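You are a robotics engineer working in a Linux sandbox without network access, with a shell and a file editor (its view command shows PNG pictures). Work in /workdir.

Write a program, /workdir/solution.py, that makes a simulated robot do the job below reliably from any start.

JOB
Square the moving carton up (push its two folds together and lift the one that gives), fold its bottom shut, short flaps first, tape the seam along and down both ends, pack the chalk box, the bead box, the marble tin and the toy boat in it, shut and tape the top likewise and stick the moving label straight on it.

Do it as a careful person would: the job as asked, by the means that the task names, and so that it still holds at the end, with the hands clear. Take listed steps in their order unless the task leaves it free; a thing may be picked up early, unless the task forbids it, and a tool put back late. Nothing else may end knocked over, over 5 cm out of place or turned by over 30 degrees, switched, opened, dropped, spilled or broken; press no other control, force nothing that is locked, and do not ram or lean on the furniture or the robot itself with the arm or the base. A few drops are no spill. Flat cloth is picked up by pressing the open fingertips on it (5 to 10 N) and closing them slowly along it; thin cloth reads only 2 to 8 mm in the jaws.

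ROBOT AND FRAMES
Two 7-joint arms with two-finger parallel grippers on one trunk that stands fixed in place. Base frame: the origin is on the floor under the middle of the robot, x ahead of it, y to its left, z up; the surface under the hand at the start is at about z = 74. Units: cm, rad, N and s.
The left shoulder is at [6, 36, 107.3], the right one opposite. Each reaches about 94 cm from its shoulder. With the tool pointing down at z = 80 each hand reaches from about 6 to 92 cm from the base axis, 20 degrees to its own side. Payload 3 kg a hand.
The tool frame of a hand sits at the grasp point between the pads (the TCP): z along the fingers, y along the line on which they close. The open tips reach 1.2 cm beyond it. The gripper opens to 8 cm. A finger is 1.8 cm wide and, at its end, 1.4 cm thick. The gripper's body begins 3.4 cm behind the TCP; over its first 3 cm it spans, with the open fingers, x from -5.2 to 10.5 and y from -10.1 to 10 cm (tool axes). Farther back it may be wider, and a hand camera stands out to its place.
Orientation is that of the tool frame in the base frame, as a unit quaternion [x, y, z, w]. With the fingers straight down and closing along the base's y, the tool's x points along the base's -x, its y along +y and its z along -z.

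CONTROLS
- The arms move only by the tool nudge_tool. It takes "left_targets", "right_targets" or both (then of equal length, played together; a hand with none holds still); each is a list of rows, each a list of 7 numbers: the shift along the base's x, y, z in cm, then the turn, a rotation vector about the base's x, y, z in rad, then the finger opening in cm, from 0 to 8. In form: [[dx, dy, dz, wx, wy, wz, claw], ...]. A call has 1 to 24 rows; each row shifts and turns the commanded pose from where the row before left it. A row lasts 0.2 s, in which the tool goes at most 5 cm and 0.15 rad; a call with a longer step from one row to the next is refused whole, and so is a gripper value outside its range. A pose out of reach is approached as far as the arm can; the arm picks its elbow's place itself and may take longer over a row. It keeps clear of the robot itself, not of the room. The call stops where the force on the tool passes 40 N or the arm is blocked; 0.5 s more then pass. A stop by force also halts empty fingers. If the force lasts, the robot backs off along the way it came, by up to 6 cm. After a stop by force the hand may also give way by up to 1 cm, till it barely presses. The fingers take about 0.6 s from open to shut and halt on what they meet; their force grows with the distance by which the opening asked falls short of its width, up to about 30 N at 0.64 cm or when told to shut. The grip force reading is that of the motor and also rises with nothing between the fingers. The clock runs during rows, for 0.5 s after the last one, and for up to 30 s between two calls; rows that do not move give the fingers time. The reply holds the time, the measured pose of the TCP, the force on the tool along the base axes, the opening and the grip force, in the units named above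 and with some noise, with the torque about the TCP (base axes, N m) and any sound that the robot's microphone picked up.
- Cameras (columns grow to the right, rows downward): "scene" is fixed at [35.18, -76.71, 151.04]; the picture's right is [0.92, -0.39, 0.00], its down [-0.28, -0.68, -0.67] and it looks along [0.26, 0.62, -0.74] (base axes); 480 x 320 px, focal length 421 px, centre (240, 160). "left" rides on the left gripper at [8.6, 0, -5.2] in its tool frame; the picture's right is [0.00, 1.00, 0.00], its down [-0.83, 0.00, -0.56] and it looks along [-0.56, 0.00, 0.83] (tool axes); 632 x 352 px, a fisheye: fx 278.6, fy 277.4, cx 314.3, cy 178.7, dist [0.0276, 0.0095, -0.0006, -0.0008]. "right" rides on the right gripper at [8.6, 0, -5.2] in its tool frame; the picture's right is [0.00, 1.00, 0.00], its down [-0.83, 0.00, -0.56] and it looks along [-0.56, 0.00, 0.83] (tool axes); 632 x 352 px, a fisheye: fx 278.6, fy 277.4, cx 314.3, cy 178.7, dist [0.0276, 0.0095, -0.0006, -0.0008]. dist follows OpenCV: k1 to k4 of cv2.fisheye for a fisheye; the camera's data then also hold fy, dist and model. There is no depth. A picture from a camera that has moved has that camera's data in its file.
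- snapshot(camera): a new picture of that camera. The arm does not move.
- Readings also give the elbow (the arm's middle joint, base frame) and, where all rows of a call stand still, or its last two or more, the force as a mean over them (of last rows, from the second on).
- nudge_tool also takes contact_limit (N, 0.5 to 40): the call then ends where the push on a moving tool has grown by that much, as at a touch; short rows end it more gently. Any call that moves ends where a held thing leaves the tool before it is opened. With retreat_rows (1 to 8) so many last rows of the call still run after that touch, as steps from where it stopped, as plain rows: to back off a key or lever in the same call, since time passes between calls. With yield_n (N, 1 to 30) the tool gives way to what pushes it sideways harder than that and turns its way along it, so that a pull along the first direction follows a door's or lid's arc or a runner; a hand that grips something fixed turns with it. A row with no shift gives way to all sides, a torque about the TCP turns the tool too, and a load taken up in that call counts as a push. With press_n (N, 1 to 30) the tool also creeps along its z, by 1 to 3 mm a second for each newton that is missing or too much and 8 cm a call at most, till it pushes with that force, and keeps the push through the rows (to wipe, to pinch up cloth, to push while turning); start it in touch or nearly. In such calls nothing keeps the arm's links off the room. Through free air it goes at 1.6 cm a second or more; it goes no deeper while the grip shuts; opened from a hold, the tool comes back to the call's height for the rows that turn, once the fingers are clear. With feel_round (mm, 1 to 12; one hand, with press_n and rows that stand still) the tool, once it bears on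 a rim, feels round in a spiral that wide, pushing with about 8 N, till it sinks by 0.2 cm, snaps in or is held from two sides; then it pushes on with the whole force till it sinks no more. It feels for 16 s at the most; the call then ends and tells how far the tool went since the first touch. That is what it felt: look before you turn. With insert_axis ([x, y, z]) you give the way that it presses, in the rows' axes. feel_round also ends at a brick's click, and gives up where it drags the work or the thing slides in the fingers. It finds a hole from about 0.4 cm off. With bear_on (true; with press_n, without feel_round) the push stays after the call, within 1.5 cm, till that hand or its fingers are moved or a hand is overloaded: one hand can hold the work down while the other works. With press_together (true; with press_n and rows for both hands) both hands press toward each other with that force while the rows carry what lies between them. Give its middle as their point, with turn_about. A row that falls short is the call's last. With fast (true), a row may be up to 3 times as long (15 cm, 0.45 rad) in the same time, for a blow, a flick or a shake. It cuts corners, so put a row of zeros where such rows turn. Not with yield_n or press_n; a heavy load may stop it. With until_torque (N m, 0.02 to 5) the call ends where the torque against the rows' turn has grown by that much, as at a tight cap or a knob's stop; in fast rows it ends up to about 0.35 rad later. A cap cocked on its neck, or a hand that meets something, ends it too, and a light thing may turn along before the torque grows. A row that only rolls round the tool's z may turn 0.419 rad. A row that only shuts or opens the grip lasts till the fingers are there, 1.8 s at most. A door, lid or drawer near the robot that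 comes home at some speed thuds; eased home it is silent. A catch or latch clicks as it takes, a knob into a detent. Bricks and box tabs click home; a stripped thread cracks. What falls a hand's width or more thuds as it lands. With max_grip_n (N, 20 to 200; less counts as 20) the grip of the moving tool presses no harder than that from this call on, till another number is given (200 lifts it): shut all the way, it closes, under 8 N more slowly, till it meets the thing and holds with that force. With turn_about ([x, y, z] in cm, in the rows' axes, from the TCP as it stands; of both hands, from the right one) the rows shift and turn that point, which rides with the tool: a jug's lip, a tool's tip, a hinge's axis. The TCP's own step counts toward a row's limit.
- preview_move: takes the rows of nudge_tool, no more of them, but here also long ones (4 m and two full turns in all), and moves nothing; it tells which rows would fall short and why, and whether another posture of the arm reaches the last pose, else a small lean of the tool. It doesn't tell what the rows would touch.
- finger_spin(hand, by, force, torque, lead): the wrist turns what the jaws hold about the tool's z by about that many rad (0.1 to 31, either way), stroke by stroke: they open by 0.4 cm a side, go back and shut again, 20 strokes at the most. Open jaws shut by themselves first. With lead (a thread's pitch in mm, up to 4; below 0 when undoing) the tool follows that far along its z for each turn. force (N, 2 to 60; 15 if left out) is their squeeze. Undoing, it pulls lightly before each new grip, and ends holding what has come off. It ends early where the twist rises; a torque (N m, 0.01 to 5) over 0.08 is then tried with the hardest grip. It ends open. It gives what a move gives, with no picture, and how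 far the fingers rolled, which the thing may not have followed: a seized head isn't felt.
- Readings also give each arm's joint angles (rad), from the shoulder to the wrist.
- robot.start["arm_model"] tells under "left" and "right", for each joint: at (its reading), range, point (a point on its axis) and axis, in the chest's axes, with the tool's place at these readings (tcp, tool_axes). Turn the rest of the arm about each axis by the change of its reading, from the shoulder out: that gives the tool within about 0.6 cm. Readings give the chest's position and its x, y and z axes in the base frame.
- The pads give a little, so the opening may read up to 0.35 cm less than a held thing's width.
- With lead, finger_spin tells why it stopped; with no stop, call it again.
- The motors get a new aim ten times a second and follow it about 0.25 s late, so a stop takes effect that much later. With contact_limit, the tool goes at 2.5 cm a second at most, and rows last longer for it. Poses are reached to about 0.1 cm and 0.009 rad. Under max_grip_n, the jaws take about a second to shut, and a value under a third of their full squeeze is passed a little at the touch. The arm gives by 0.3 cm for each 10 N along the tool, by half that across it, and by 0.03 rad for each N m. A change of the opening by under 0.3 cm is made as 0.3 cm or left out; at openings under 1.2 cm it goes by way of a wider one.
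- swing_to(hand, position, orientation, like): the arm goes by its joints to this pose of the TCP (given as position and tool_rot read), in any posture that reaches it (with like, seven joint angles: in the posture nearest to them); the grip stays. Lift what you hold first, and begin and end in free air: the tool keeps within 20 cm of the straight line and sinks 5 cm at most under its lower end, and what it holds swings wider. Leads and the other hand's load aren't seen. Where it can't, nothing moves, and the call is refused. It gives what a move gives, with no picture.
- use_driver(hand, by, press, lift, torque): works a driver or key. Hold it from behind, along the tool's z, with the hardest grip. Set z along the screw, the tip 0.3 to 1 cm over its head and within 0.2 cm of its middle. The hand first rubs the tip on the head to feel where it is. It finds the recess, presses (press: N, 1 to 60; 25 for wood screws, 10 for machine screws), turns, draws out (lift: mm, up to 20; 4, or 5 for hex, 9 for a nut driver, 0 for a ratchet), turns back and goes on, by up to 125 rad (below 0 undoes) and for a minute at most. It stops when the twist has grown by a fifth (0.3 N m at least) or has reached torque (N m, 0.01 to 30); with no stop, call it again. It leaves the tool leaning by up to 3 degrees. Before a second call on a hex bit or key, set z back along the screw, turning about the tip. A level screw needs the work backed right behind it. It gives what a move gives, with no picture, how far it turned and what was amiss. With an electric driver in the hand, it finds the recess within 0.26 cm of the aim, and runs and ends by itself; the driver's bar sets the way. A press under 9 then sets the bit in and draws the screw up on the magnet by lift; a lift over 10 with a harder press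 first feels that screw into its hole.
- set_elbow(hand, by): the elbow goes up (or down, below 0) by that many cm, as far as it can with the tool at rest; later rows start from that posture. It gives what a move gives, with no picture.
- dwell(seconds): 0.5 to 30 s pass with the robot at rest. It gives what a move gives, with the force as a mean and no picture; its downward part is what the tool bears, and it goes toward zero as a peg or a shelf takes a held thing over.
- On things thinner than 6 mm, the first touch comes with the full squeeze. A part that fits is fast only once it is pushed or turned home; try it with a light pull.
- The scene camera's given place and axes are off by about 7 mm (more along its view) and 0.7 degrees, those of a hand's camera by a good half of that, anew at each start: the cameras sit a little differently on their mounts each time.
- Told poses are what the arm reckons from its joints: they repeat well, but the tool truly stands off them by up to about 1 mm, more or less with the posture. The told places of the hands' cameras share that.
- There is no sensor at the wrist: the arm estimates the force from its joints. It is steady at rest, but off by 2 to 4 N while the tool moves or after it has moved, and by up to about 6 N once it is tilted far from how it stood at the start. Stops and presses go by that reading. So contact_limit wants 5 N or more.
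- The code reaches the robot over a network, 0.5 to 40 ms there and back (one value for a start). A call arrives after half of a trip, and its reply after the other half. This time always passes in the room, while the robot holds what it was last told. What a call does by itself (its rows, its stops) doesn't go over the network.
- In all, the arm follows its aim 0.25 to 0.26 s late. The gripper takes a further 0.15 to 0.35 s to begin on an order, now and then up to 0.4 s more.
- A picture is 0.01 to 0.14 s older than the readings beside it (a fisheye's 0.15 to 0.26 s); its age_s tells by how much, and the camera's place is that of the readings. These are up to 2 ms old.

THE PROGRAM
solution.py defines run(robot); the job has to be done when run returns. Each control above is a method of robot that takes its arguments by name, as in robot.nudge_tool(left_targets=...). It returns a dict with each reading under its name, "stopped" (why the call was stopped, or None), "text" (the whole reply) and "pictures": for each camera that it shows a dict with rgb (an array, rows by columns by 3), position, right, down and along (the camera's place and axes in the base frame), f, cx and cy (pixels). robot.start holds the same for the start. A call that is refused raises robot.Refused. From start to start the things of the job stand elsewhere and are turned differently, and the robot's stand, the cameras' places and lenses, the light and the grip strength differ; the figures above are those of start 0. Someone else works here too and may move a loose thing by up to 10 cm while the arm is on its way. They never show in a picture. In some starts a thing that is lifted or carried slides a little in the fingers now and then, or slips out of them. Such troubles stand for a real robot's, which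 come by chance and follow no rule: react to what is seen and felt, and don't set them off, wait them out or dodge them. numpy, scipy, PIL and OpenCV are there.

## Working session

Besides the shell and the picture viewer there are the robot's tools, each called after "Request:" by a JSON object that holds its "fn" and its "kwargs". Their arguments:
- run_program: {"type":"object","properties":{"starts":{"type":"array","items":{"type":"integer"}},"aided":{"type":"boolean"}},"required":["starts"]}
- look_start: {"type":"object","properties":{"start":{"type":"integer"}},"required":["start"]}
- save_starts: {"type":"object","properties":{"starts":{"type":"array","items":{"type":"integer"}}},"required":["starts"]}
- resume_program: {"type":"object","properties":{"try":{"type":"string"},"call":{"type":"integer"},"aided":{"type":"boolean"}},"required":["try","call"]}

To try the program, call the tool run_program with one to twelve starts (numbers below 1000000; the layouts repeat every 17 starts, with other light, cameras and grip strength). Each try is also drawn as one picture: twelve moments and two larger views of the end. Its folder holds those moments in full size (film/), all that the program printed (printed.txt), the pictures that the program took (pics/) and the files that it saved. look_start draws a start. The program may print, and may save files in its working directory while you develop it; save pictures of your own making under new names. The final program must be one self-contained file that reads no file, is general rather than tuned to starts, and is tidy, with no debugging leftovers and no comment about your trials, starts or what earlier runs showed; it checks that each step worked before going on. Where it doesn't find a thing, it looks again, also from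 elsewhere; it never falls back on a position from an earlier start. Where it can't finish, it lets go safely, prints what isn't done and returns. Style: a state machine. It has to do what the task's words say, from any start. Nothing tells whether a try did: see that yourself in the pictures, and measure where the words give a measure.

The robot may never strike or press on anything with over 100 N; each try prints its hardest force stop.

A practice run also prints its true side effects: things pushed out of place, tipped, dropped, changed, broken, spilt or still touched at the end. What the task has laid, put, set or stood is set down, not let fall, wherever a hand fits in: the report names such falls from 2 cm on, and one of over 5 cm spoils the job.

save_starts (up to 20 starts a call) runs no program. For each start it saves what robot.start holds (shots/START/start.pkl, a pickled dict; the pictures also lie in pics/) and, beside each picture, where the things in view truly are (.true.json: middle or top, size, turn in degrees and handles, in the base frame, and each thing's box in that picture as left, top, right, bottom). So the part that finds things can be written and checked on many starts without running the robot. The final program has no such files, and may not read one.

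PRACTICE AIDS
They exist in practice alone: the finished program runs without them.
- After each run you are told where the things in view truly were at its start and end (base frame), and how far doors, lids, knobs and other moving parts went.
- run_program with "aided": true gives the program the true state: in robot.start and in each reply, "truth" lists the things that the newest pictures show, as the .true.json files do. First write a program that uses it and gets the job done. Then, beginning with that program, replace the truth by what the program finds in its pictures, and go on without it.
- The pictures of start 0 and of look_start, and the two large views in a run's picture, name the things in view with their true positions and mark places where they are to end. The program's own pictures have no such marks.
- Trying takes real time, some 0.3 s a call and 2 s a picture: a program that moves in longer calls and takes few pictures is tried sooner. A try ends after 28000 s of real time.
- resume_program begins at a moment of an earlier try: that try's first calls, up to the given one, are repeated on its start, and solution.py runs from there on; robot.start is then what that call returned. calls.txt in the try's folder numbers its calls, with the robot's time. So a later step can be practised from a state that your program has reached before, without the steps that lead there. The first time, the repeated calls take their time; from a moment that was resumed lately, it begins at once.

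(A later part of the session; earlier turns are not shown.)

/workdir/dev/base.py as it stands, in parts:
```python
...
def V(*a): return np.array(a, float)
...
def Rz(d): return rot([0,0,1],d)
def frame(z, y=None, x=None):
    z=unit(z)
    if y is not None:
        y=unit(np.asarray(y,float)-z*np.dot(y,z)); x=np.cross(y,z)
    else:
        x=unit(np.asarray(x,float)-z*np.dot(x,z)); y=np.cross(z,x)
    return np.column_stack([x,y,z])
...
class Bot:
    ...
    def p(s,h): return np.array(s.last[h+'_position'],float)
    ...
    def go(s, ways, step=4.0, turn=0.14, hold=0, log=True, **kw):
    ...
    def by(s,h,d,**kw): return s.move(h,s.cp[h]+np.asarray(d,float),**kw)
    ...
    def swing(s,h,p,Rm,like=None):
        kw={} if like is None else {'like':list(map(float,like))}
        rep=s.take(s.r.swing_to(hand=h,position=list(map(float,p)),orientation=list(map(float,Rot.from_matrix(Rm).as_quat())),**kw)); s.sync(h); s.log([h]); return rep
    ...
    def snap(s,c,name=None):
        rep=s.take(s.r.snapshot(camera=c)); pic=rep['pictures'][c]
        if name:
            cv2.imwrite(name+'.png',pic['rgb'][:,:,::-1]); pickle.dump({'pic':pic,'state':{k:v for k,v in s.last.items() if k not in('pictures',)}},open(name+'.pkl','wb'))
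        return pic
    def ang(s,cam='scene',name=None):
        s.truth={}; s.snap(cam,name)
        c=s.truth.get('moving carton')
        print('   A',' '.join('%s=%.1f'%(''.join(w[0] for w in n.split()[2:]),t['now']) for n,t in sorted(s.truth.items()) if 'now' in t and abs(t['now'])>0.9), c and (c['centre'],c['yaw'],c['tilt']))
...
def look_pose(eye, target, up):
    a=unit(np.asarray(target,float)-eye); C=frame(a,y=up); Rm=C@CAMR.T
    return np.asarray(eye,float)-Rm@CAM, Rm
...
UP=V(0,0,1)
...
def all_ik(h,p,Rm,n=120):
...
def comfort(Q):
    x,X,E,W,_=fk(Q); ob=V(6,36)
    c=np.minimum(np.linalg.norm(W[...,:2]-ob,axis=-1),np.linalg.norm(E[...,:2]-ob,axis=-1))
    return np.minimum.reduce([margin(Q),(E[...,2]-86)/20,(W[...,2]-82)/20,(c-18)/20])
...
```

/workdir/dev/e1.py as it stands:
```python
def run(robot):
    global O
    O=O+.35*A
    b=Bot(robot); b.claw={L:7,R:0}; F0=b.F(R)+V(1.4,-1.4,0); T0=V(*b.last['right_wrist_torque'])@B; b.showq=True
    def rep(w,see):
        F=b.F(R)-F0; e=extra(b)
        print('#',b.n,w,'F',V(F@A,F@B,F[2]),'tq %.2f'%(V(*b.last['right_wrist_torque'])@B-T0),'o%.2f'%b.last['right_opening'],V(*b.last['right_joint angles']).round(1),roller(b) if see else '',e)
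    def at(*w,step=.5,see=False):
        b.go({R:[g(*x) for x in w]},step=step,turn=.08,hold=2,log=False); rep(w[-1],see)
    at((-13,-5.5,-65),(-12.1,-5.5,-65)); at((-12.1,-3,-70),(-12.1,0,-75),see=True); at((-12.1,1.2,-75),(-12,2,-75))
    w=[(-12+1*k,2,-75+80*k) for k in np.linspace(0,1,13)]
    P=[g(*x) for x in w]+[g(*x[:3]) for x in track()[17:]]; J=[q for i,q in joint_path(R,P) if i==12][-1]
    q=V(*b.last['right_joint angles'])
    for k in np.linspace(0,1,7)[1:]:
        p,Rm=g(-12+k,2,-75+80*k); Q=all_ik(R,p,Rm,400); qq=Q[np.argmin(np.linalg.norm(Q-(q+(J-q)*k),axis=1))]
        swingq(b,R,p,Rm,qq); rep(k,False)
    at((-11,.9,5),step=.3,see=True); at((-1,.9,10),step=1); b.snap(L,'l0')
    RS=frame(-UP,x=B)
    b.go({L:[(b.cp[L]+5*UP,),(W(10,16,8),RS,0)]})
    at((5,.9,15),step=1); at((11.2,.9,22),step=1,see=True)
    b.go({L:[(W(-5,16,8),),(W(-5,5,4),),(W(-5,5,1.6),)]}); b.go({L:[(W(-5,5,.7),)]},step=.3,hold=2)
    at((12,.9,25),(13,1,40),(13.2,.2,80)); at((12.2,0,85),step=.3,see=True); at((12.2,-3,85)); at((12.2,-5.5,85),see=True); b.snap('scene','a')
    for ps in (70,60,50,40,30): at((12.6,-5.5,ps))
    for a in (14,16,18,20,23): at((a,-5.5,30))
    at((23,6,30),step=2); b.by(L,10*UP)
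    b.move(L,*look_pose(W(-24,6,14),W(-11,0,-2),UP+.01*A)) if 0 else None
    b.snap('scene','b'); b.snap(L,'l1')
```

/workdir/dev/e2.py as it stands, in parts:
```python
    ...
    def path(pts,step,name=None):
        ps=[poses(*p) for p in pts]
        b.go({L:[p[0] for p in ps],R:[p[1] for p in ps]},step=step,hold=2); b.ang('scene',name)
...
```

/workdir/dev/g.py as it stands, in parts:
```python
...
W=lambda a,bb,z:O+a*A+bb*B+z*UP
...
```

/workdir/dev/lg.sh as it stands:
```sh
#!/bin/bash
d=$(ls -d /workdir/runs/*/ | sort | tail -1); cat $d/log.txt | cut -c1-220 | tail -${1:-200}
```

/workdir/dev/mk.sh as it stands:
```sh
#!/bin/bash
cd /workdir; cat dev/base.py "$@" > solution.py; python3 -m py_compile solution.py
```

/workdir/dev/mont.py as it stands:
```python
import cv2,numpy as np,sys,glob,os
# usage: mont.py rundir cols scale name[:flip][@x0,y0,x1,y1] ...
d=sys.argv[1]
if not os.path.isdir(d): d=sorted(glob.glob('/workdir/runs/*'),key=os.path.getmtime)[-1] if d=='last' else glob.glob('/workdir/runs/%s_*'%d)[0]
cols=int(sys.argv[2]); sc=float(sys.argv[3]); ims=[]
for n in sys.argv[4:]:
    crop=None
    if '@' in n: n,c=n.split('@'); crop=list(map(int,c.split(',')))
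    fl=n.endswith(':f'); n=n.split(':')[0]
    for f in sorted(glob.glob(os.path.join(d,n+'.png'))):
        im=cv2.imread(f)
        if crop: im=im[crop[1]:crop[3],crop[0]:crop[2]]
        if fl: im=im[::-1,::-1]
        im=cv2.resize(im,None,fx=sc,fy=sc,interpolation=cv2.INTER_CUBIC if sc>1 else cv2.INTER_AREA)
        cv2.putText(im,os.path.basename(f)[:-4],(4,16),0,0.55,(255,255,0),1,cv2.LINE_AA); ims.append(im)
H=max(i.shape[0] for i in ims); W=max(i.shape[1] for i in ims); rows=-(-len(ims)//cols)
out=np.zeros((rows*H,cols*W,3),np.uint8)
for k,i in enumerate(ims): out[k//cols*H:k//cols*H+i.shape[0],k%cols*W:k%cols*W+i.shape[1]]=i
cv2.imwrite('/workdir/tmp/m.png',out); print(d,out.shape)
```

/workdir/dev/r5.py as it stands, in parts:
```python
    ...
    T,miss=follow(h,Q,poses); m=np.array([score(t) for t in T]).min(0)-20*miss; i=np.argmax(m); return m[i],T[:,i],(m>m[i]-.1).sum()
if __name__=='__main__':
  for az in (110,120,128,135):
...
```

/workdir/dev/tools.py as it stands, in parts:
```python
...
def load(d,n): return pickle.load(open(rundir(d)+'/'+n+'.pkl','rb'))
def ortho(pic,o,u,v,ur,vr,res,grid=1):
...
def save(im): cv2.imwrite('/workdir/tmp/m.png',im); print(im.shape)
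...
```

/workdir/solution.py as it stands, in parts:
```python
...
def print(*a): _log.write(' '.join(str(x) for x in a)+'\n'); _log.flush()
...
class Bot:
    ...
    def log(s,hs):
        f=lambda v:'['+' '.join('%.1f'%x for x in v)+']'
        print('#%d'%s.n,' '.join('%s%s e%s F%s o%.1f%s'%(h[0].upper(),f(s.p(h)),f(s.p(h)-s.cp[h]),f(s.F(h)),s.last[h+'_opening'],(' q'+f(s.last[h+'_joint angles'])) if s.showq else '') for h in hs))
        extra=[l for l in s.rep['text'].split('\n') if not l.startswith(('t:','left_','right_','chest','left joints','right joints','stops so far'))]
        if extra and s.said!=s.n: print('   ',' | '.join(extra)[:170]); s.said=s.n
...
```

```bash
cd /workdir; dev/lg.sh; python3 dev/mont.py last 2 2.6 a@110,60,350,200 b@110,60,350,200; cp tmp/m.png tmp/m2.png; python3 dev/mont.py last 2 1 l0 l1; python3 -c "
import cv2,numpy as np
a=cv2.imread('tmp/m2.png');b=cv2.imread('tmp/m.png');w=min(a.shape[1],b.shape[1]);cv2.imwrite('tmp/m.png',np.vstack([a[:,:w],b[:,:w]]))"
```

```text
# 1 (-12.1, -5.5, -65) F [-8.56 -1.77  1.  ] tq -0.11 o2.20 [-1.1  1.4  1.3  1.9  0.3  0.4 -0.7]  
# 2 (-12.1, 0, -75) F [-7.   -0.21  0.6 ] tq -0.42 o2.28 [-1.1  1.4  1.3  1.9  0.4  0.5 -0.6] roller a-12.6 b-0.2 z-1.1 ps-71.5 slip [-0. -0. -0.] ['heard: rip']
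# 4 (-12, 2, -75) F [-0.49 -0.21  0.1 ] tq 0.12 o2.24 [-1.1  1.4  1.3  1.9  0.4  0.5 -0.6]  
# 5 0.16666666666666666 F [-0.71 -0.42 -0.1 ] tq 0.06 o2.24 [-1.1  1.4  1.4  2.   0.   0.4 -0.4]  
# 6 0.3333333333333333 F [ 0.64 -0.07  0.5 ] tq 0.11 o2.20 [-1.2  1.4  1.5  2.1 -0.4  0.3 -0.2]  
# 7 0.5 F [ 1.41 -0.57  0.7 ] tq 0.25 o2.20 [-1.2  1.3  1.5  2.1 -0.8  0.2  0. ]  
# 8 0.6666666666666666 F [ 0.57 -0.71  0.1 ] tq 0.37 o2.20 [-1.2  1.3  1.5  2.2 -1.2  0.2  0.3]  
# 9 0.8333333333333333 F [-0.64  0.07 -0.2 ] tq 0.52 o2.20 [-1.2  1.2  1.6  2.2 -1.6  0.3  0.6]  
# 10 1.0 F [1.77 0.64 0.7 ] tq 0.52 o2.20 [-1.2  1.1  1.7  2.2 -1.9  0.4  0.8]  
# 11 (-11, 0.9, 5) F [-1.06 -0.49  6.4 ] tq 0.18 o2.20 [-1.2  1.1  1.7  2.2 -2.   0.4  0.8] roller a-11.5 b-0.2 z0.9 ps6.4 slip [-0. -0. -0.] ['heard: rip']
# 13 (-1, 0.9, 10) F [1.13 0.14 7.  ] tq 0.37 o2.20 [-1.1  1.1  1.8  2.4 -2.1  0.6  1.1]  ['heard: rip, rip']
#15 L[56.3 17.4 99.5] e[-0.1 0.1 -0.5] F[-0.9 1.7 1.1] o0.0 q[-1.1 0.9 1.6 2.1 -0.9 1.2 -1.4]
# 16 (5, 0.9, 15) F [-0.   -0.57  5.6 ] tq 0.38 o2.20 [-1.   1.   1.9  2.4 -2.2  0.8  1.2]  ['heard: rip']
# 17 (11.2, 0.9, 22) F [ 1.34 -2.05  0.1 ] tq 0.74 o2.20 [-0.8  0.9  1.9  2.4 -2.1  1.   1.3] roller a11.2 b-0.1 z1.0 ps22.4 slip [-0.1 -0.   0. ] ['heard: rip, rip']
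#19 L[59.7 -0.5 95.9] e[0.0 0.0 0.0] F[-0.3 5.3 1.2] o0.0 q[-0.4 1.3 1.5 1.7 -1.3 1.5 -1.1]
    left hand out of reach, approached as far as the arm can: row 7 (row 7: the arm would meet the other arm; short by 1.0 cm and 0.0 rad)
#20 L[59.6 -0.7 94.7] e[0.4 0.5 1.9] F[2.0 3.8 1.3] o0.0 q[-0.4 1.3 1.5 1.7 -1.3 1.5 -1.1]
    the left forearm leant on something, up to 6 N
# 22 (13.2, 0.2, 80) F [1.7  0.42 1.4 ] tq 0.71 o2.20 [ 0.4  0.6  1.1  2.2 -2.2  1.7  1. ]  
# 23 (12.2, 0, 85) F [1.2  0.64 0.6 ] tq 0.80 o2.20 [ 0.5  0.6  1.   2.2 -2.2  1.7  0.9] roller a12.2 b-0.5 z0.0 ps-275.2 slip [-0.3 -0.4 -0. ] 
# 25 (12.2, -3, 85) F [2.12 0.   1.3 ] tq 0.86 o2.20 [ 0.5  0.7  1.   2.2 -2.3  1.7  1. ]  
# 26 (12.2, -5.5, 85) F [ 0.42  0.28 -0.3 ] tq 0.66 o2.20 [ 0.6  0.8  0.9  2.2 -2.3  1.8  1. ] roller a12.2 b-0.5 z-5.5 ps-275.2 slip [-0.4 -0.4 -0. ] 
# 29 (12.6, -5.5, 70) F [ 0.64 -0.49 -0.9 ] tq 0.69 o2.20 [ 0.3  0.7  1.1  2.3 -2.2  1.6  1.1]  
# 30 (12.6, -5.5, 60) F [ 1.63 -0.49 -1.9 ] tq 0.62 o2.20 [ 0.1  0.6  1.3  2.3 -2.2  1.4  1.2]  
# 31 (12.6, -5.5, 50) F [3.54 0.42 0.5 ] tq 0.71 o2.20 [-0.1  0.5  1.4  2.4 -2.2  1.3  1.3]  
# 32 (12.6, -5.5, 40) F [2.12 0.28 0.5 ] tq 0.70 o2.20 [-0.4  0.5  1.6  2.4 -2.2  1.1  1.4]  
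# 33 (12.6, -5.5, 30) F [1.91 0.35 0.6 ] tq 0.81 o2.20 [-0.6  0.6  1.7  2.4 -2.2  1.   1.5]  
# 34 (14, -5.5, 30) F [ 0.85  0.28 -0.2 ] tq 0.66 o2.20 [-0.5  0.6  1.7  2.4 -2.2  1.   1.5]  
# 35 (16, -5.5, 30) F [ 2.76 -0.49  1.5 ] tq 0.68 o2.20 [-0.4  0.6  1.7  2.4 -2.2  1.1  1.5]  
# 36 (18, -5.5, 30) F [0.92 0.21 0.  ] tq 0.66 o2.20 [-0.4  0.6  1.6  2.4 -2.1  1.1  1.5]  ['heard: snap']
# 37 (20, -5.5, 30) F [ 1.98 -0.42 -0.6 ] tq 0.64 o2.20 [-0.3  0.6  1.6  2.4 -2.1  1.1  1.5]  
# 38 (23, -5.5, 30) F [ 1.91 -0.21 -0.6 ] tq 0.65 o2.20 [-0.2  0.6  1.6  2.3 -2.1  1.1  1.5]  
# 39 (23, 6, 30) F [2.33 0.49 1.6 ] tq 0.71 o2.20 [-0.4  0.6  1.9  2.2 -1.9  1.2  1.2]  
#40 L[59.5 -0.6 104.7] e[0.4 0.5 2.0] F[0.5 1.0 -0.4] o0.0 q[-0.4 1.2 1.6 1.6 -1.2 1.6 -1.1]
/workdir/runs/040_start5 (364, 1248, 3)
/workdir/runs/040_start5 (352, 1264, 3)
```

View /workdir/tmp/m.png

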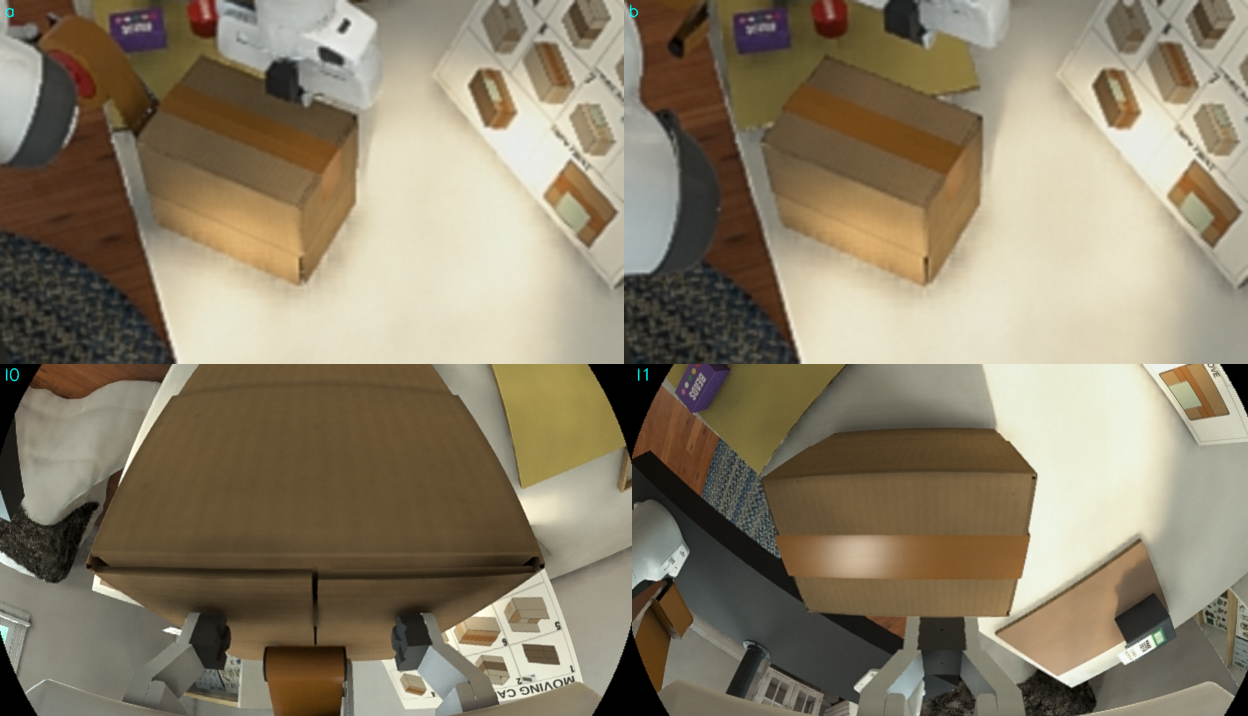

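```bash
cd /workdir; python3 - <<'E'
s=open('dev/e1.py').read()
i=s.index("    at((-11,.9,5)")
s=s[:i]+'''    at((-11,.75,5),step=.3); at((-1,.75,10),step=1)
    RS=frame(-UP,x=B)
    b.go({L:[(b.cp[L]+5*UP,),(W(10,22,8),RS,0)]})
    at((5,.75,15),step=1); at((11,.75,22),step=1); at((12,1.2,30),(13,1,45),(13.4,0,85),step=2)
    b.go({L:[(W(-3,18,8),),(W(-3,5,4),),(W(-3,5,1.6),)]}); b.go({L:[(W(-3,5,.5),)]},step=.3,hold=2); b.ang()
    at((12.4,-.3,85),step=.3); at((12.0,-.3,85),step=.3,see=True); at((12.0,-3,85)); at((12.0,-5.5,85),see=True); b.snap('scene','a')
    for ps in (70,60,50,40,30): at((12.4,-5.5,ps))
    for a in (13,14,16,18,20,23): at((a,-5.5,30))
    b.go({L:[(W(-3,8,8),),(W(-3,24,8),)]}); at((23,6,30),step=2); b.snap('scene','b')
    b.by(R,V(0,-30,15))
    for k,(e,t) in enumerate(((W(27,0,10),W(11,0,-3)),(W(-22,3,14),W(-11,0,-3)))):
        P=look_pose(e,t,B if k==0 else B)
        for yy in (B,-B,UP,-UP):
            P=look_pose(e,t,yy); Q=all_ik(L,*P)
            if len(Q) and comfort(Q).max()>.1: break
        b.by(L,15*UP); b.swing(L,*P,like=Q[np.argmax(comfort(Q))]); b.snap(L,'l%d'%k)
        b.by(R,V(0,-20,0))
'''
open('dev/e1.py','w').write(s)
E
dev/mk.sh dev/g.py dev/e1.py
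```

```text
(no output)
```

Request:
{"fn": "resume_program", "kwargs": {"try": "038_start5", "call": 220, "aided": true}}

```text
start 5: the program ran to its end; ended at 540 s after 49 calls; force stops 0; side effects: tape gun is still touched; picture: runs/041_start5/film.png
truly, at the start (base frame, cm): moving carton middle [53.4, -5.2, 74.2], turned -92.0 degrees; chalk box middle [66.5, 39.9, 76.4], turned 172.0 degrees; moving carton inside top [48.9, -5.1, 81.8], turned -92.0 degrees; bead box middle [44.7, 33.2, 76.8], turned 172.0 degrees; marble tin middle [54.9, 32.6, 76.8], turned 85.0 degrees; toy boat middle [51.0, 41.6, 77.0], turned 171.0 degrees; moving label middle [63.4, -58.9, 82.6], turned -91.0 degrees; moving carton back top flap middle [61.8, -20.5, 75.1], turned to 0.0 degrees (shut 90.0, open 0.0); moving carton back wall middle [52.9, -20.2, 75.1], turned to 178.0 degrees (shut 90.0, open 0.0); red tape gun middle [56.6, -42.5, 78.0], turned -1.0 degrees; moving carton back bottom flap middle [44.0, -20.0, 75.1], turned to 0.0 degrees (shut 90.0, open 0.0); moving carton front top flap middle [62.2, -5.5, 74.2], turned to 0.0 degrees (shut 90.0, open 0.0); small yellow play board middle [56.1, 31.1, 74.5], turned 85.0 degrees; moving carton left top flap middle [62.0, -2.0, 74.8], turned to 0.0 degrees (shut 90.0, open 0.0); moving carton left wall middle [53.5, -1.7, 74.8], turned to 2.0 degrees (shut 90.0, open 0.0); small brown play board middle [56.6, -51.0, 74.5], turned -91.0 degrees
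truly, at the end (base frame, cm): moving carton middle [48.1, -3.2, 86.6], turned 22.0 degrees; chalk box middle [66.5, 39.9, 76.4], turned 172.0 degrees; moving carton inside top [45.2, 3.9, 91.1], turned 22.0 degrees; bead box middle [44.7, 33.2, 76.8], turned 172.0 degrees; marble tin middle [54.9, 32.6, 76.8], turned 85.0 degrees; toy boat middle [51.0, 41.6, 77.0], turned 171.0 degrees; moving label middle [63.4, -58.9, 82.6], turned -91.0 degrees; red tape gun middle [34.0, -53.2, 127.8], turned -48.0 degrees; moving carton front bottom flap middle [46.7, 0.3, 91.7], turned to 90.2 degrees (shut 90.0, open 0.0); moving carton right bottom flap middle [52.1, 6.6, 91.3], turned to 90.0 degrees (shut 90.0, open 0.0); moving carton right wall middle [55.6, 8.1, 86.6], turned to 89.8 degrees (shut 90.0, open 0.0); moving carton back bottom flap middle [43.8, 7.5, 91.7], turned to 90.3 degrees (shut 90.0, open 0.0); moving carton front top flap middle [48.1, -3.2, 77.8], turned to 1.0 degrees (shut 90.0, open 0.0); moving carton left bottom flap middle [38.4, 1.2, 91.3], turned to 90.0 degrees (shut 90.0, open 0.0); moving carton right top flap middle [55.7, 8.1, 78.2], turned to -1.0 degrees (shut 90.0, open 0.0); moving carton left wall middle [34.9, -0.2, 86.6], turned to 89.8 degrees (shut 90.0, open 0.0)
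truly, parts that move: moving carton back top flap turns from 90 (shut) to 0 (open) degrees: 0 at the start, -4.1 to 0 on the way, -4.1 at the end; moving carton back wall turns from 90 (shut) to 0 (open) degrees: 178 at the start, 90.1 to 178 on the way, 90.2 at the end; moving carton back bottom flap turns from 90 (shut) to 0 (open) degrees: 0 at the start, 0 to 90.3 on the way, 90.3 at the end; moving carton front top flap turns from 90 (shut) to 0 (open) degrees: 0 at the start, 0 to 1 on the way, 1 at the end; moving carton left top flap turns from 90 (shut) to 0 (open) degrees: 0 at the start, 0 to 0.6 on the way, 0.6 at the end; moving carton left wall turns from 90 (shut) to 0 (open) degrees: 2 at the start, 2 to 89.9 on the way, 89.8 at the end; moving carton left bottom flap turns from 90 (shut) to 0 (open) degrees: 90 at the start, 90 to 90 on the way, 90 at the end; moving carton front bottom flap turns from 90 (shut) to 0 (open) degrees: 90.3 at the start, 90.2 to 90.3 on the way, 90.2 at the end
```

```bash
cd /workdir; dev/lg.sh | tail -n +10; python3 dev/mont.py last 2 2.6 a@110,60,350,200 b@110,60,350,200; cp tmp/m.png tmp/m2.png; python3 dev/mont.py last 2 1 l0 l1; python3 -c "
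import cv2,numpy as np
a=cv2.imread('tmp/m2.png');b=cv2.imread('tmp/m.png');w=min(a.shape[1],b.shape[1]);cv2.imwrite('tmp/m.png',np.vstack([a[:,:w],b[:,:w]]))"
```

```text
# 11 (-11, 0.75, 5) F [-2.83 -0.14  7.5 ] tq 0.06 o2.20 [-1.2  1.1  1.7  2.2 -2.   0.4  0.8]  ['heard: rip']
# 12 (-1, 0.75, 10) F [ 0.49 -0.49  9.4 ] tq 0.43 o2.20 [-1.1  1.1  1.8  2.4 -2.2  0.6  1.1]  ['heard: rip, rip']
#13 L[60.5 21.5 99.6] e[-0.1 0.1 -0.5] F[-1.1 1.9 0.8] o0.0 q[-1.0 0.9 1.5 2.0 -1.0 1.3 -1.5]
# 14 (5, 0.75, 15) F [-1.34 -1.91 10.1 ] tq 0.27 o2.20 [-1.   1.   1.9  2.4 -2.2  0.8  1.2]  ['heard: rip']
# 15 (11, 0.75, 22) F [-0.14 -2.4   7.2 ] tq 0.24 o2.20 [-0.8  0.9  1.9  2.4 -2.1  1.   1.3]  ['heard: rip, rip']
# 16 (13.4, 0, 85) F [ 3.32  0.49 -0.5 ] tq 0.77 o2.20 [ 0.5  0.7  1.   2.2 -2.2  1.7  0.9]  
#17 L[57.6 0.2 93.2] e[-0.1 -0.0 -0.5] F[1.5 3.2 2.7] o0.0 q[-0.4 1.0 1.3 1.8 -1.0 1.2 -1.1]
#18 L[57.6 0.3 93.1] e[-0.1 0.1 0.5] F[-2.6 7.8 24.7] o0.0 q[-0.4 1.0 1.3 1.8 -1.0 1.2 -1.2]
   A bbf=90.3 bw=90.2 fbf=90.3 ftf=1.0 lbf=90.0 lw=89.8 rbf=90.0 rw=89.8 ([46.9, -6.7, 86.6], -45.0, 90)
# 20 (12.4, -0.3, 85) F [ 2.69 -1.27 -0.9 ] tq 0.69 o2.20 [ 0.5  0.7  1.   2.2 -2.3  1.7  0.9]  
# 21 (12.0, -0.3, 85) F [ 3.75 -0.07  0.3 ] tq 0.69 o2.20 [ 0.5  0.7  1.   2.3 -2.3  1.7  0.9] roller a12.2 b-0.2 z-0.1 ps-274.6 slip [-0.2 -0.  -0. ] ['heard: rip']
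# 23 (12.0, -3, 85) F [5.73 0.78 0.4 ] tq 0.87 o2.20 [ 0.5  0.7  1.   2.2 -2.3  1.7  1. ]  ['heard: rip']
# 24 (12.0, -5.5, 85) F [ 5.16 -1.48  0.4 ] tq 0.83 o2.20 [ 0.6  0.8  0.9  2.2 -2.3  1.8  1. ] roller a12.2 b-0.2 z-5.3 ps-274.6 slip [-0.1 -0.  -0. ] ['heard: rip']
# 27 (12.4, -5.5, 70) F [ 1.34 -0.07 -0.1 ] tq 0.65 o2.20 [ 0.3  0.6  1.1  2.3 -2.2  1.6  1.1]  
# 28 (12.4, -5.5, 60) F [ 1.7  -1.41 -1.  ] tq 0.71 o2.20 [ 0.1  0.6  1.3  2.3 -2.2  1.4  1.2]  
# 29 (12.4, -5.5, 50) F [ 1.41 -0.    0.4 ] tq 0.74 o2.20 [-0.1  0.5  1.4  2.4 -2.2  1.3  1.3]  
# 30 (12.4, -5.5, 40) F [0.78 0.64 0.  ] tq 0.65 o2.20 [-0.4  0.5  1.6  2.4 -2.2  1.1  1.4]  
# 31 (12.4, -5.5, 30) F [6.15 0.92 2.8 ] tq 0.86 o2.20 [-0.6  0.6  1.7  2.4 -2.2  1.   1.5]  ['heard: snap']
# 32 (13, -5.5, 30) F [1.34 1.63 0.9 ] tq 0.76 o2.20 [-0.6  0.6  1.7  2.4 -2.2  1.   1.5]  
# 33 (14, -5.5, 30) F [ 1.41 -0.57  0.4 ] tq 0.71 o2.20 [-0.5  0.6  1.7  2.4 -2.2  1.   1.5]  
# 34 (16, -5.5, 30) F [-0.07  0.78  0.9 ] tq 0.89 o2.20 [-0.4  0.6  1.7  2.4 -2.2  1.   1.5]  
# 35 (18, -5.5, 30) F [0.64 0.64 0.7 ] tq 0.71 o2.20 [-0.4  0.6  1.6  2.4 -2.1  1.1  1.5]  
# 36 (20, -5.5, 30) F [ 2.19  0.92 -1.3 ] tq 0.63 o2.20 [-0.3  0.6  1.6  2.4 -2.1  1.1  1.5]  
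# 37 (23, -5.5, 30) F [ 1.98 -0.57  0.9 ] tq 0.74 o2.20 [-0.2  0.6  1.6  2.3 -2.1  1.1  1.5]  
#38 L[71.1 13.7 99.5] e[-0.1 0.0 -0.5] F[0.5 0.7 0.5] o0.0 q[-0.6 1.0 1.3 1.5 -1.0 1.4 -1.5]
# 39 (23, 6, 30) F [1.27 0.85 0.9 ] tq 0.81 o2.20 [-0.4  0.6  1.9  2.2 -1.9  1.2  1.3]  
#41 R[31.3 -10.2 131.3] e[0.2 -0.0 0.1] F[0.6 2.9 -2.7] o2.2 q[-1.2 1.4 2.7 2.7 -1.6 1.4 0.6]
#42 L[71.1 13.8 114.6] e[-0.1 0.1 -0.4] F[1.0 1.8 -1.1] o0.0 q[-0.5 0.9 1.4 1.2 -0.9 1.7 -1.6]
#43 L[41.0 15.9 96.3] e[0.0 0.0 0.0] F[1.3 2.7 2.0] o0.0 q[2.1 0.7 -1.9 2.8 1.7 1.6 -0.4]
#45 R[31.2 -30.3 131.4] e[0.1 -0.1 0.2] F[0.8 2.9 -2.8] o2.2 q[-2.4 1.7 2.8 2.9 -0.6 0.8 -0.4]
#46 L[41.0 15.9 111.3] e[0.0 -0.0 0.0] F[0.5 1.3 -0.8] o0.0 q[2.3 0.9 -2.3 2.7 1.5 1.8 -0.1]
#47 L[62.3 -10.3 100.8] e[0.0 0.0 0.0] F[0.6 3.5 1.5] o0.0 q[0.1 0.8 0.8 1.3 -0.6 1.3 -2.7]
#49 R[31.3 -50.3 131.2] e[0.2 -0.1 0.0] F[2.4 2.4 -3.3] o2.2 q[-2.7 1.7 2.4 2.7 -0.3 1.0 -1.1]
/workdir/runs/041_start5 (364, 1248, 3)
/workdir/runs/041_start5 (352, 1264, 3)
```

View /workdir/tmp/m.png

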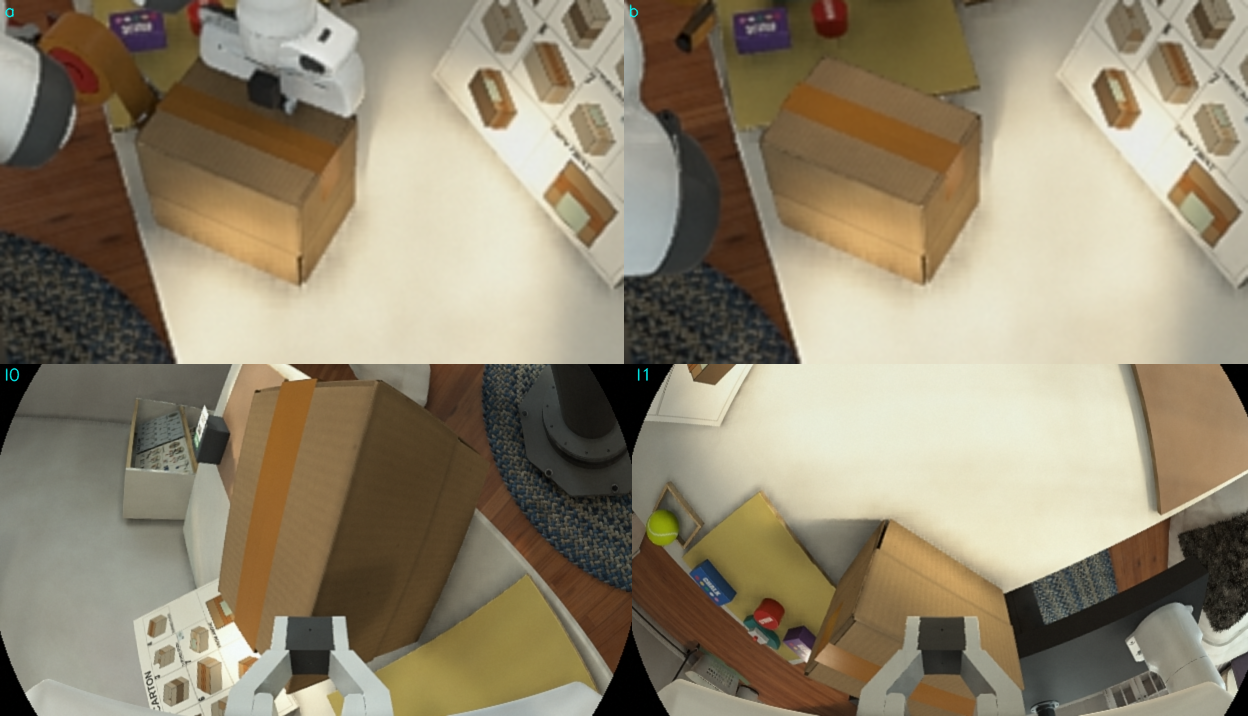

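```bash
cd /workdir; python3 - <<'E'
import glob,os,re
for d in sorted(glob.glob('runs/*')):
    try:
        t0=os.path.getmtime(d+'/printed.txt') if os.path.getsize(d+'/printed.txt')==0 else os.path.getmtime(d+'/solution.py'); t1=os.path.getmtime(d+'/log.txt')
        f=sorted(os.listdir(d+'/film')); s=[int(re.search(r'_(\d+)s',x).group(1)) for x in f]
        print(d[5:],'real %.0f sim %d..%d pics %d ratio %.2f'%(t1-t0,s[0],s[-1],len(os.listdir(d+'/pics'))//2,(t1-t0)/max(1,s[-1]-s[0])))
    except Exception as e: pass
E
nproc; free -g | head -2; ps aux --sort=-%cpu | head -5 | cut -c1-150
```

```text
007_start5 real 35 sim 0..22 pics 11 ratio 1.59
008_start5 real 76 sim 0..62 pics 24 ratio 1.23
009_start5 real 30 sim 0..18 pics 7 ratio 1.67
010_start5 real 41 sim 0..39 pics 15 ratio 1.06
011_start5 real 207 sim 0..152 pics 68 ratio 1.36
012_start5 real 55 sim 0..39 pics 17 ratio 1.41
013_start5 real 34 sim 0..20 pics 9 ratio 1.69
014_start5 real 71 sim 0..41 pics 13 ratio 1.72
015_start5 real 73 sim 20..65 pics 8 ratio 1.63
016_start5 real 41 sim 0..29 pics 12 ratio 1.43
017_start5 real 61 sim 0..43 pics 14 ratio 1.41
018_start5 real 142 sim 0..113 pics 11 ratio 1.26
019_start5 real 148 sim 33..140 pics 9 ratio 1.38
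020_start5 real 60 sim 0..62 pics 3 ratio 0.97
021_start5 real 44 sim 113..144 pics 9 ratio 1.40
022_start5 real 48 sim 113..141 pics 11 ratio 1.71
023_start5 real 57 sim 113..141 pics 4 ratio 2.03
024_start5 real 176 sim 113..196 pics 11 ratio 2.12
025_start5 real 275 sim 141..301 pics 15 ratio 1.72
026_start5 real 221 sim 194..328 pics 15 ratio 1.65
027_start5 real 76 sim 301..343 pics 10 ratio 1.82
028_start5 real 72 sim 328..364 pics 20 ratio 1.99
029_start5 real 93 sim 328..378 pics 3 ratio 1.86
030_start5 real 62 sim 364..398 pics 8 ratio 1.82
031_start5 real 118 sim 376..421 pics 7 ratio 2.63
032_start5 real 66 sim 398..421 pics 6 ratio 2.87
033_start5 real 122 sim 398..441 pics 7 ratio 2.84
034_start5 real 152 sim 421..484 pics 8 ratio 2.42
035_start5 real 97 sim 398..438 pics 3 ratio 2.43
036_start5 real 40 sim 364..384 pics 6 ratio 2.00
037_start5 real 65 sim 364..401 pics 1 ratio 1.77
038_start5 real 175 sim 364..484 pics 5 ratio 1.46
039_start5 real 140 sim 364..470 pics 15 ratio 1.32
040_start5 real 115 sim 448..524 pics 10 ratio 1.51
041_start5 real 174 sim 448..540 pics 9 ratio 1.90
2
               total        used        free      shared  buff/cache   available
Mem:               3           0           3           0           0           3
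USER       PID %CPU %MEM    VSZ   RSS TTY      STAT START   TIME COMMAND
root         1  0.3  0.3  64960 12908 ?        S<Ll Dec24   0:33 /process_api --firecracker-init --addr 0.0.0.0:2024 --max-ws-buffer-size 32768 --bloc
root      4258  0.2  0.0      0     0 ?        I    01:39   0:04 [kdamond.0]
root      4431  0.0  0.0      0     0 ?        I    01:48   0:00 [kworker/1:1-virtio_vsock]
```

```bash
cd /workdir; cat > dev/lay.py <<'E'
from tools import *
def things(s):
    T={}
    for f in glob.glob('/workdir/shots/%d/pics/*.true.json'%s):
        for t in json.load(open(f))['things']: T[t['name']]=t
    return T
if __name__=='__main__':
  ims=[]
  for s in range(17):
    T=things(s); st=pickle.load(open('/workdir/shots/%d/start.pkl'%s,'rb')); k=2.0
    im=ortho(st['pictures']['scene'],V(0,0,74),V(0,-1,0),V(1,0,0),(-75,80),(25,115),k,grid=0)
    px=lambda p:(int((75-p[1])*k),int((115-p[0])*k))
    def box(c,yaw,lo,hi,col):
        M=Rz(yaw); cv2.polylines(im,[np.array([px(V(*c)+M@V(x,y,0)) for x,y in ((lo[0],lo[1]),(hi[0],lo[1]),(hi[0],hi[1]),(lo[0],hi[1]))])],True,col,1)
    for n,t in T.items():
        if n=='moving carton': box(t['centre'],t['yaw'],(-11,-12.5),(26,12.5),(255,0,0))
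        elif 'size' in t and 'centre' in t: h=np.array(t['size'][:2])/2; box(t['centre'],t['yaw'],-h,h,(0,0,255))
    cv2.putText(im,str(s),(3,14),0,.5,(0,255,0),2); ims.append(im)
    print(s,{n.split()[-2][:3]+n.split()[-1][:3]:(*t['centre'][:2],t['yaw']) for n,t in T.items() if 'yaw' in t and 'centre' in t and any(w in n for w in('board','gun','leaflet')) or n=='moving carton'})
  ims+=[ims[0]*0]*3; save(np.vstack([np.hstack(ims[i:i+4]) for i in range(0,20,4)]))
E
cd dev; python3 lay.py
```

```text
0 {'movcar': (61.4, -2.2, -95.0), 'plaboa': (61.4, 26.6, -91.0)}
1 {'movcar': (67.8, -7.0, -84.0)}
2 {'movcar': (48.2, 5.6, -72.0), 'plaboa': (52.1, 38.6, -91.0)}
3 {'movcar': (65.5, 13.1, -96.0), 'tapgun': (63.5, -20.5, -2.0), 'plaboa': (63.3, -29.1, -92.0)}
4 {'movcar': (56.8, 9.7, -86.0), 'plaboa': (54.4, 42.3, 172.0), 'tapgun': (58.0, -25.5, 3.0)}
5 {'movcar': (53.4, -5.2, -92.0), 'tapgun': (56.6, -42.5, -1.0), 'plaboa': (56.6, -51.0, -91.0)}
6 {'movcar': (63.3, 2.5, -69.0), 'tapgun': (67.6, -33.8, -2.0), 'plaboa': (67.0, 32.0, -90.0)}
7 {'movcar': (47.8, 3.0, -80.0), 'plaboa': (52.6, 36.6, 9.0), 'carlea': (82.3, 5.7, -92.0), 'tapgun': (51.4, -31.6, 2.0)}
8 {'movcar': (71.0, -7.5, -90.0), 'plaboa': (74.6, 29.6, -3.0)}
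9 {'movcar': (51.9, -3.7, -13.0), 'tapgun': (59.7, -36.7, 1.0), 'plaboa': (56.9, 28.5, -90.0)}
10 {'movcar': (66.1, 11.4, -84.0), 'plaboa': (62.4, 47.9, 170.0), 'tapgun': (64.5, -24.6, 4.0)}
11 {'movcar': (61.1, -1.1, -90.0), 'plaboa': (62.0, 27.0, -90.0), 'tapgun': (62.3, -35.4, -3.0)}
12 {'movcar': (56.5, 1.3, -95.0), 'tapgun': (62.3, -32.9, 2.0), 'plaboa': (62.7, -41.5, -88.0)}
13 {'plaboa': (59.5, 37.0, -90.0)}
14 {'movcar': (60.6, -2.2, -93.0), 'tapgun': (64.9, -36.5, -4.0), 'plaboa': (64.4, -45.0, -94.0)}
15 {'movcar': (61.0, 2.5, -90.0), 'tapgun': (62.8, -30.6, 4.0), 'plaboa': (61.7, 34.7, -176.0)}
16 {'movcar': (56.5, 13.8, -81.0), 'tapgun': (61.8, -20.3, 0.0), 'plaboa': (62.0, -28.8, -90.0)}
(900, 1240, 3)
```

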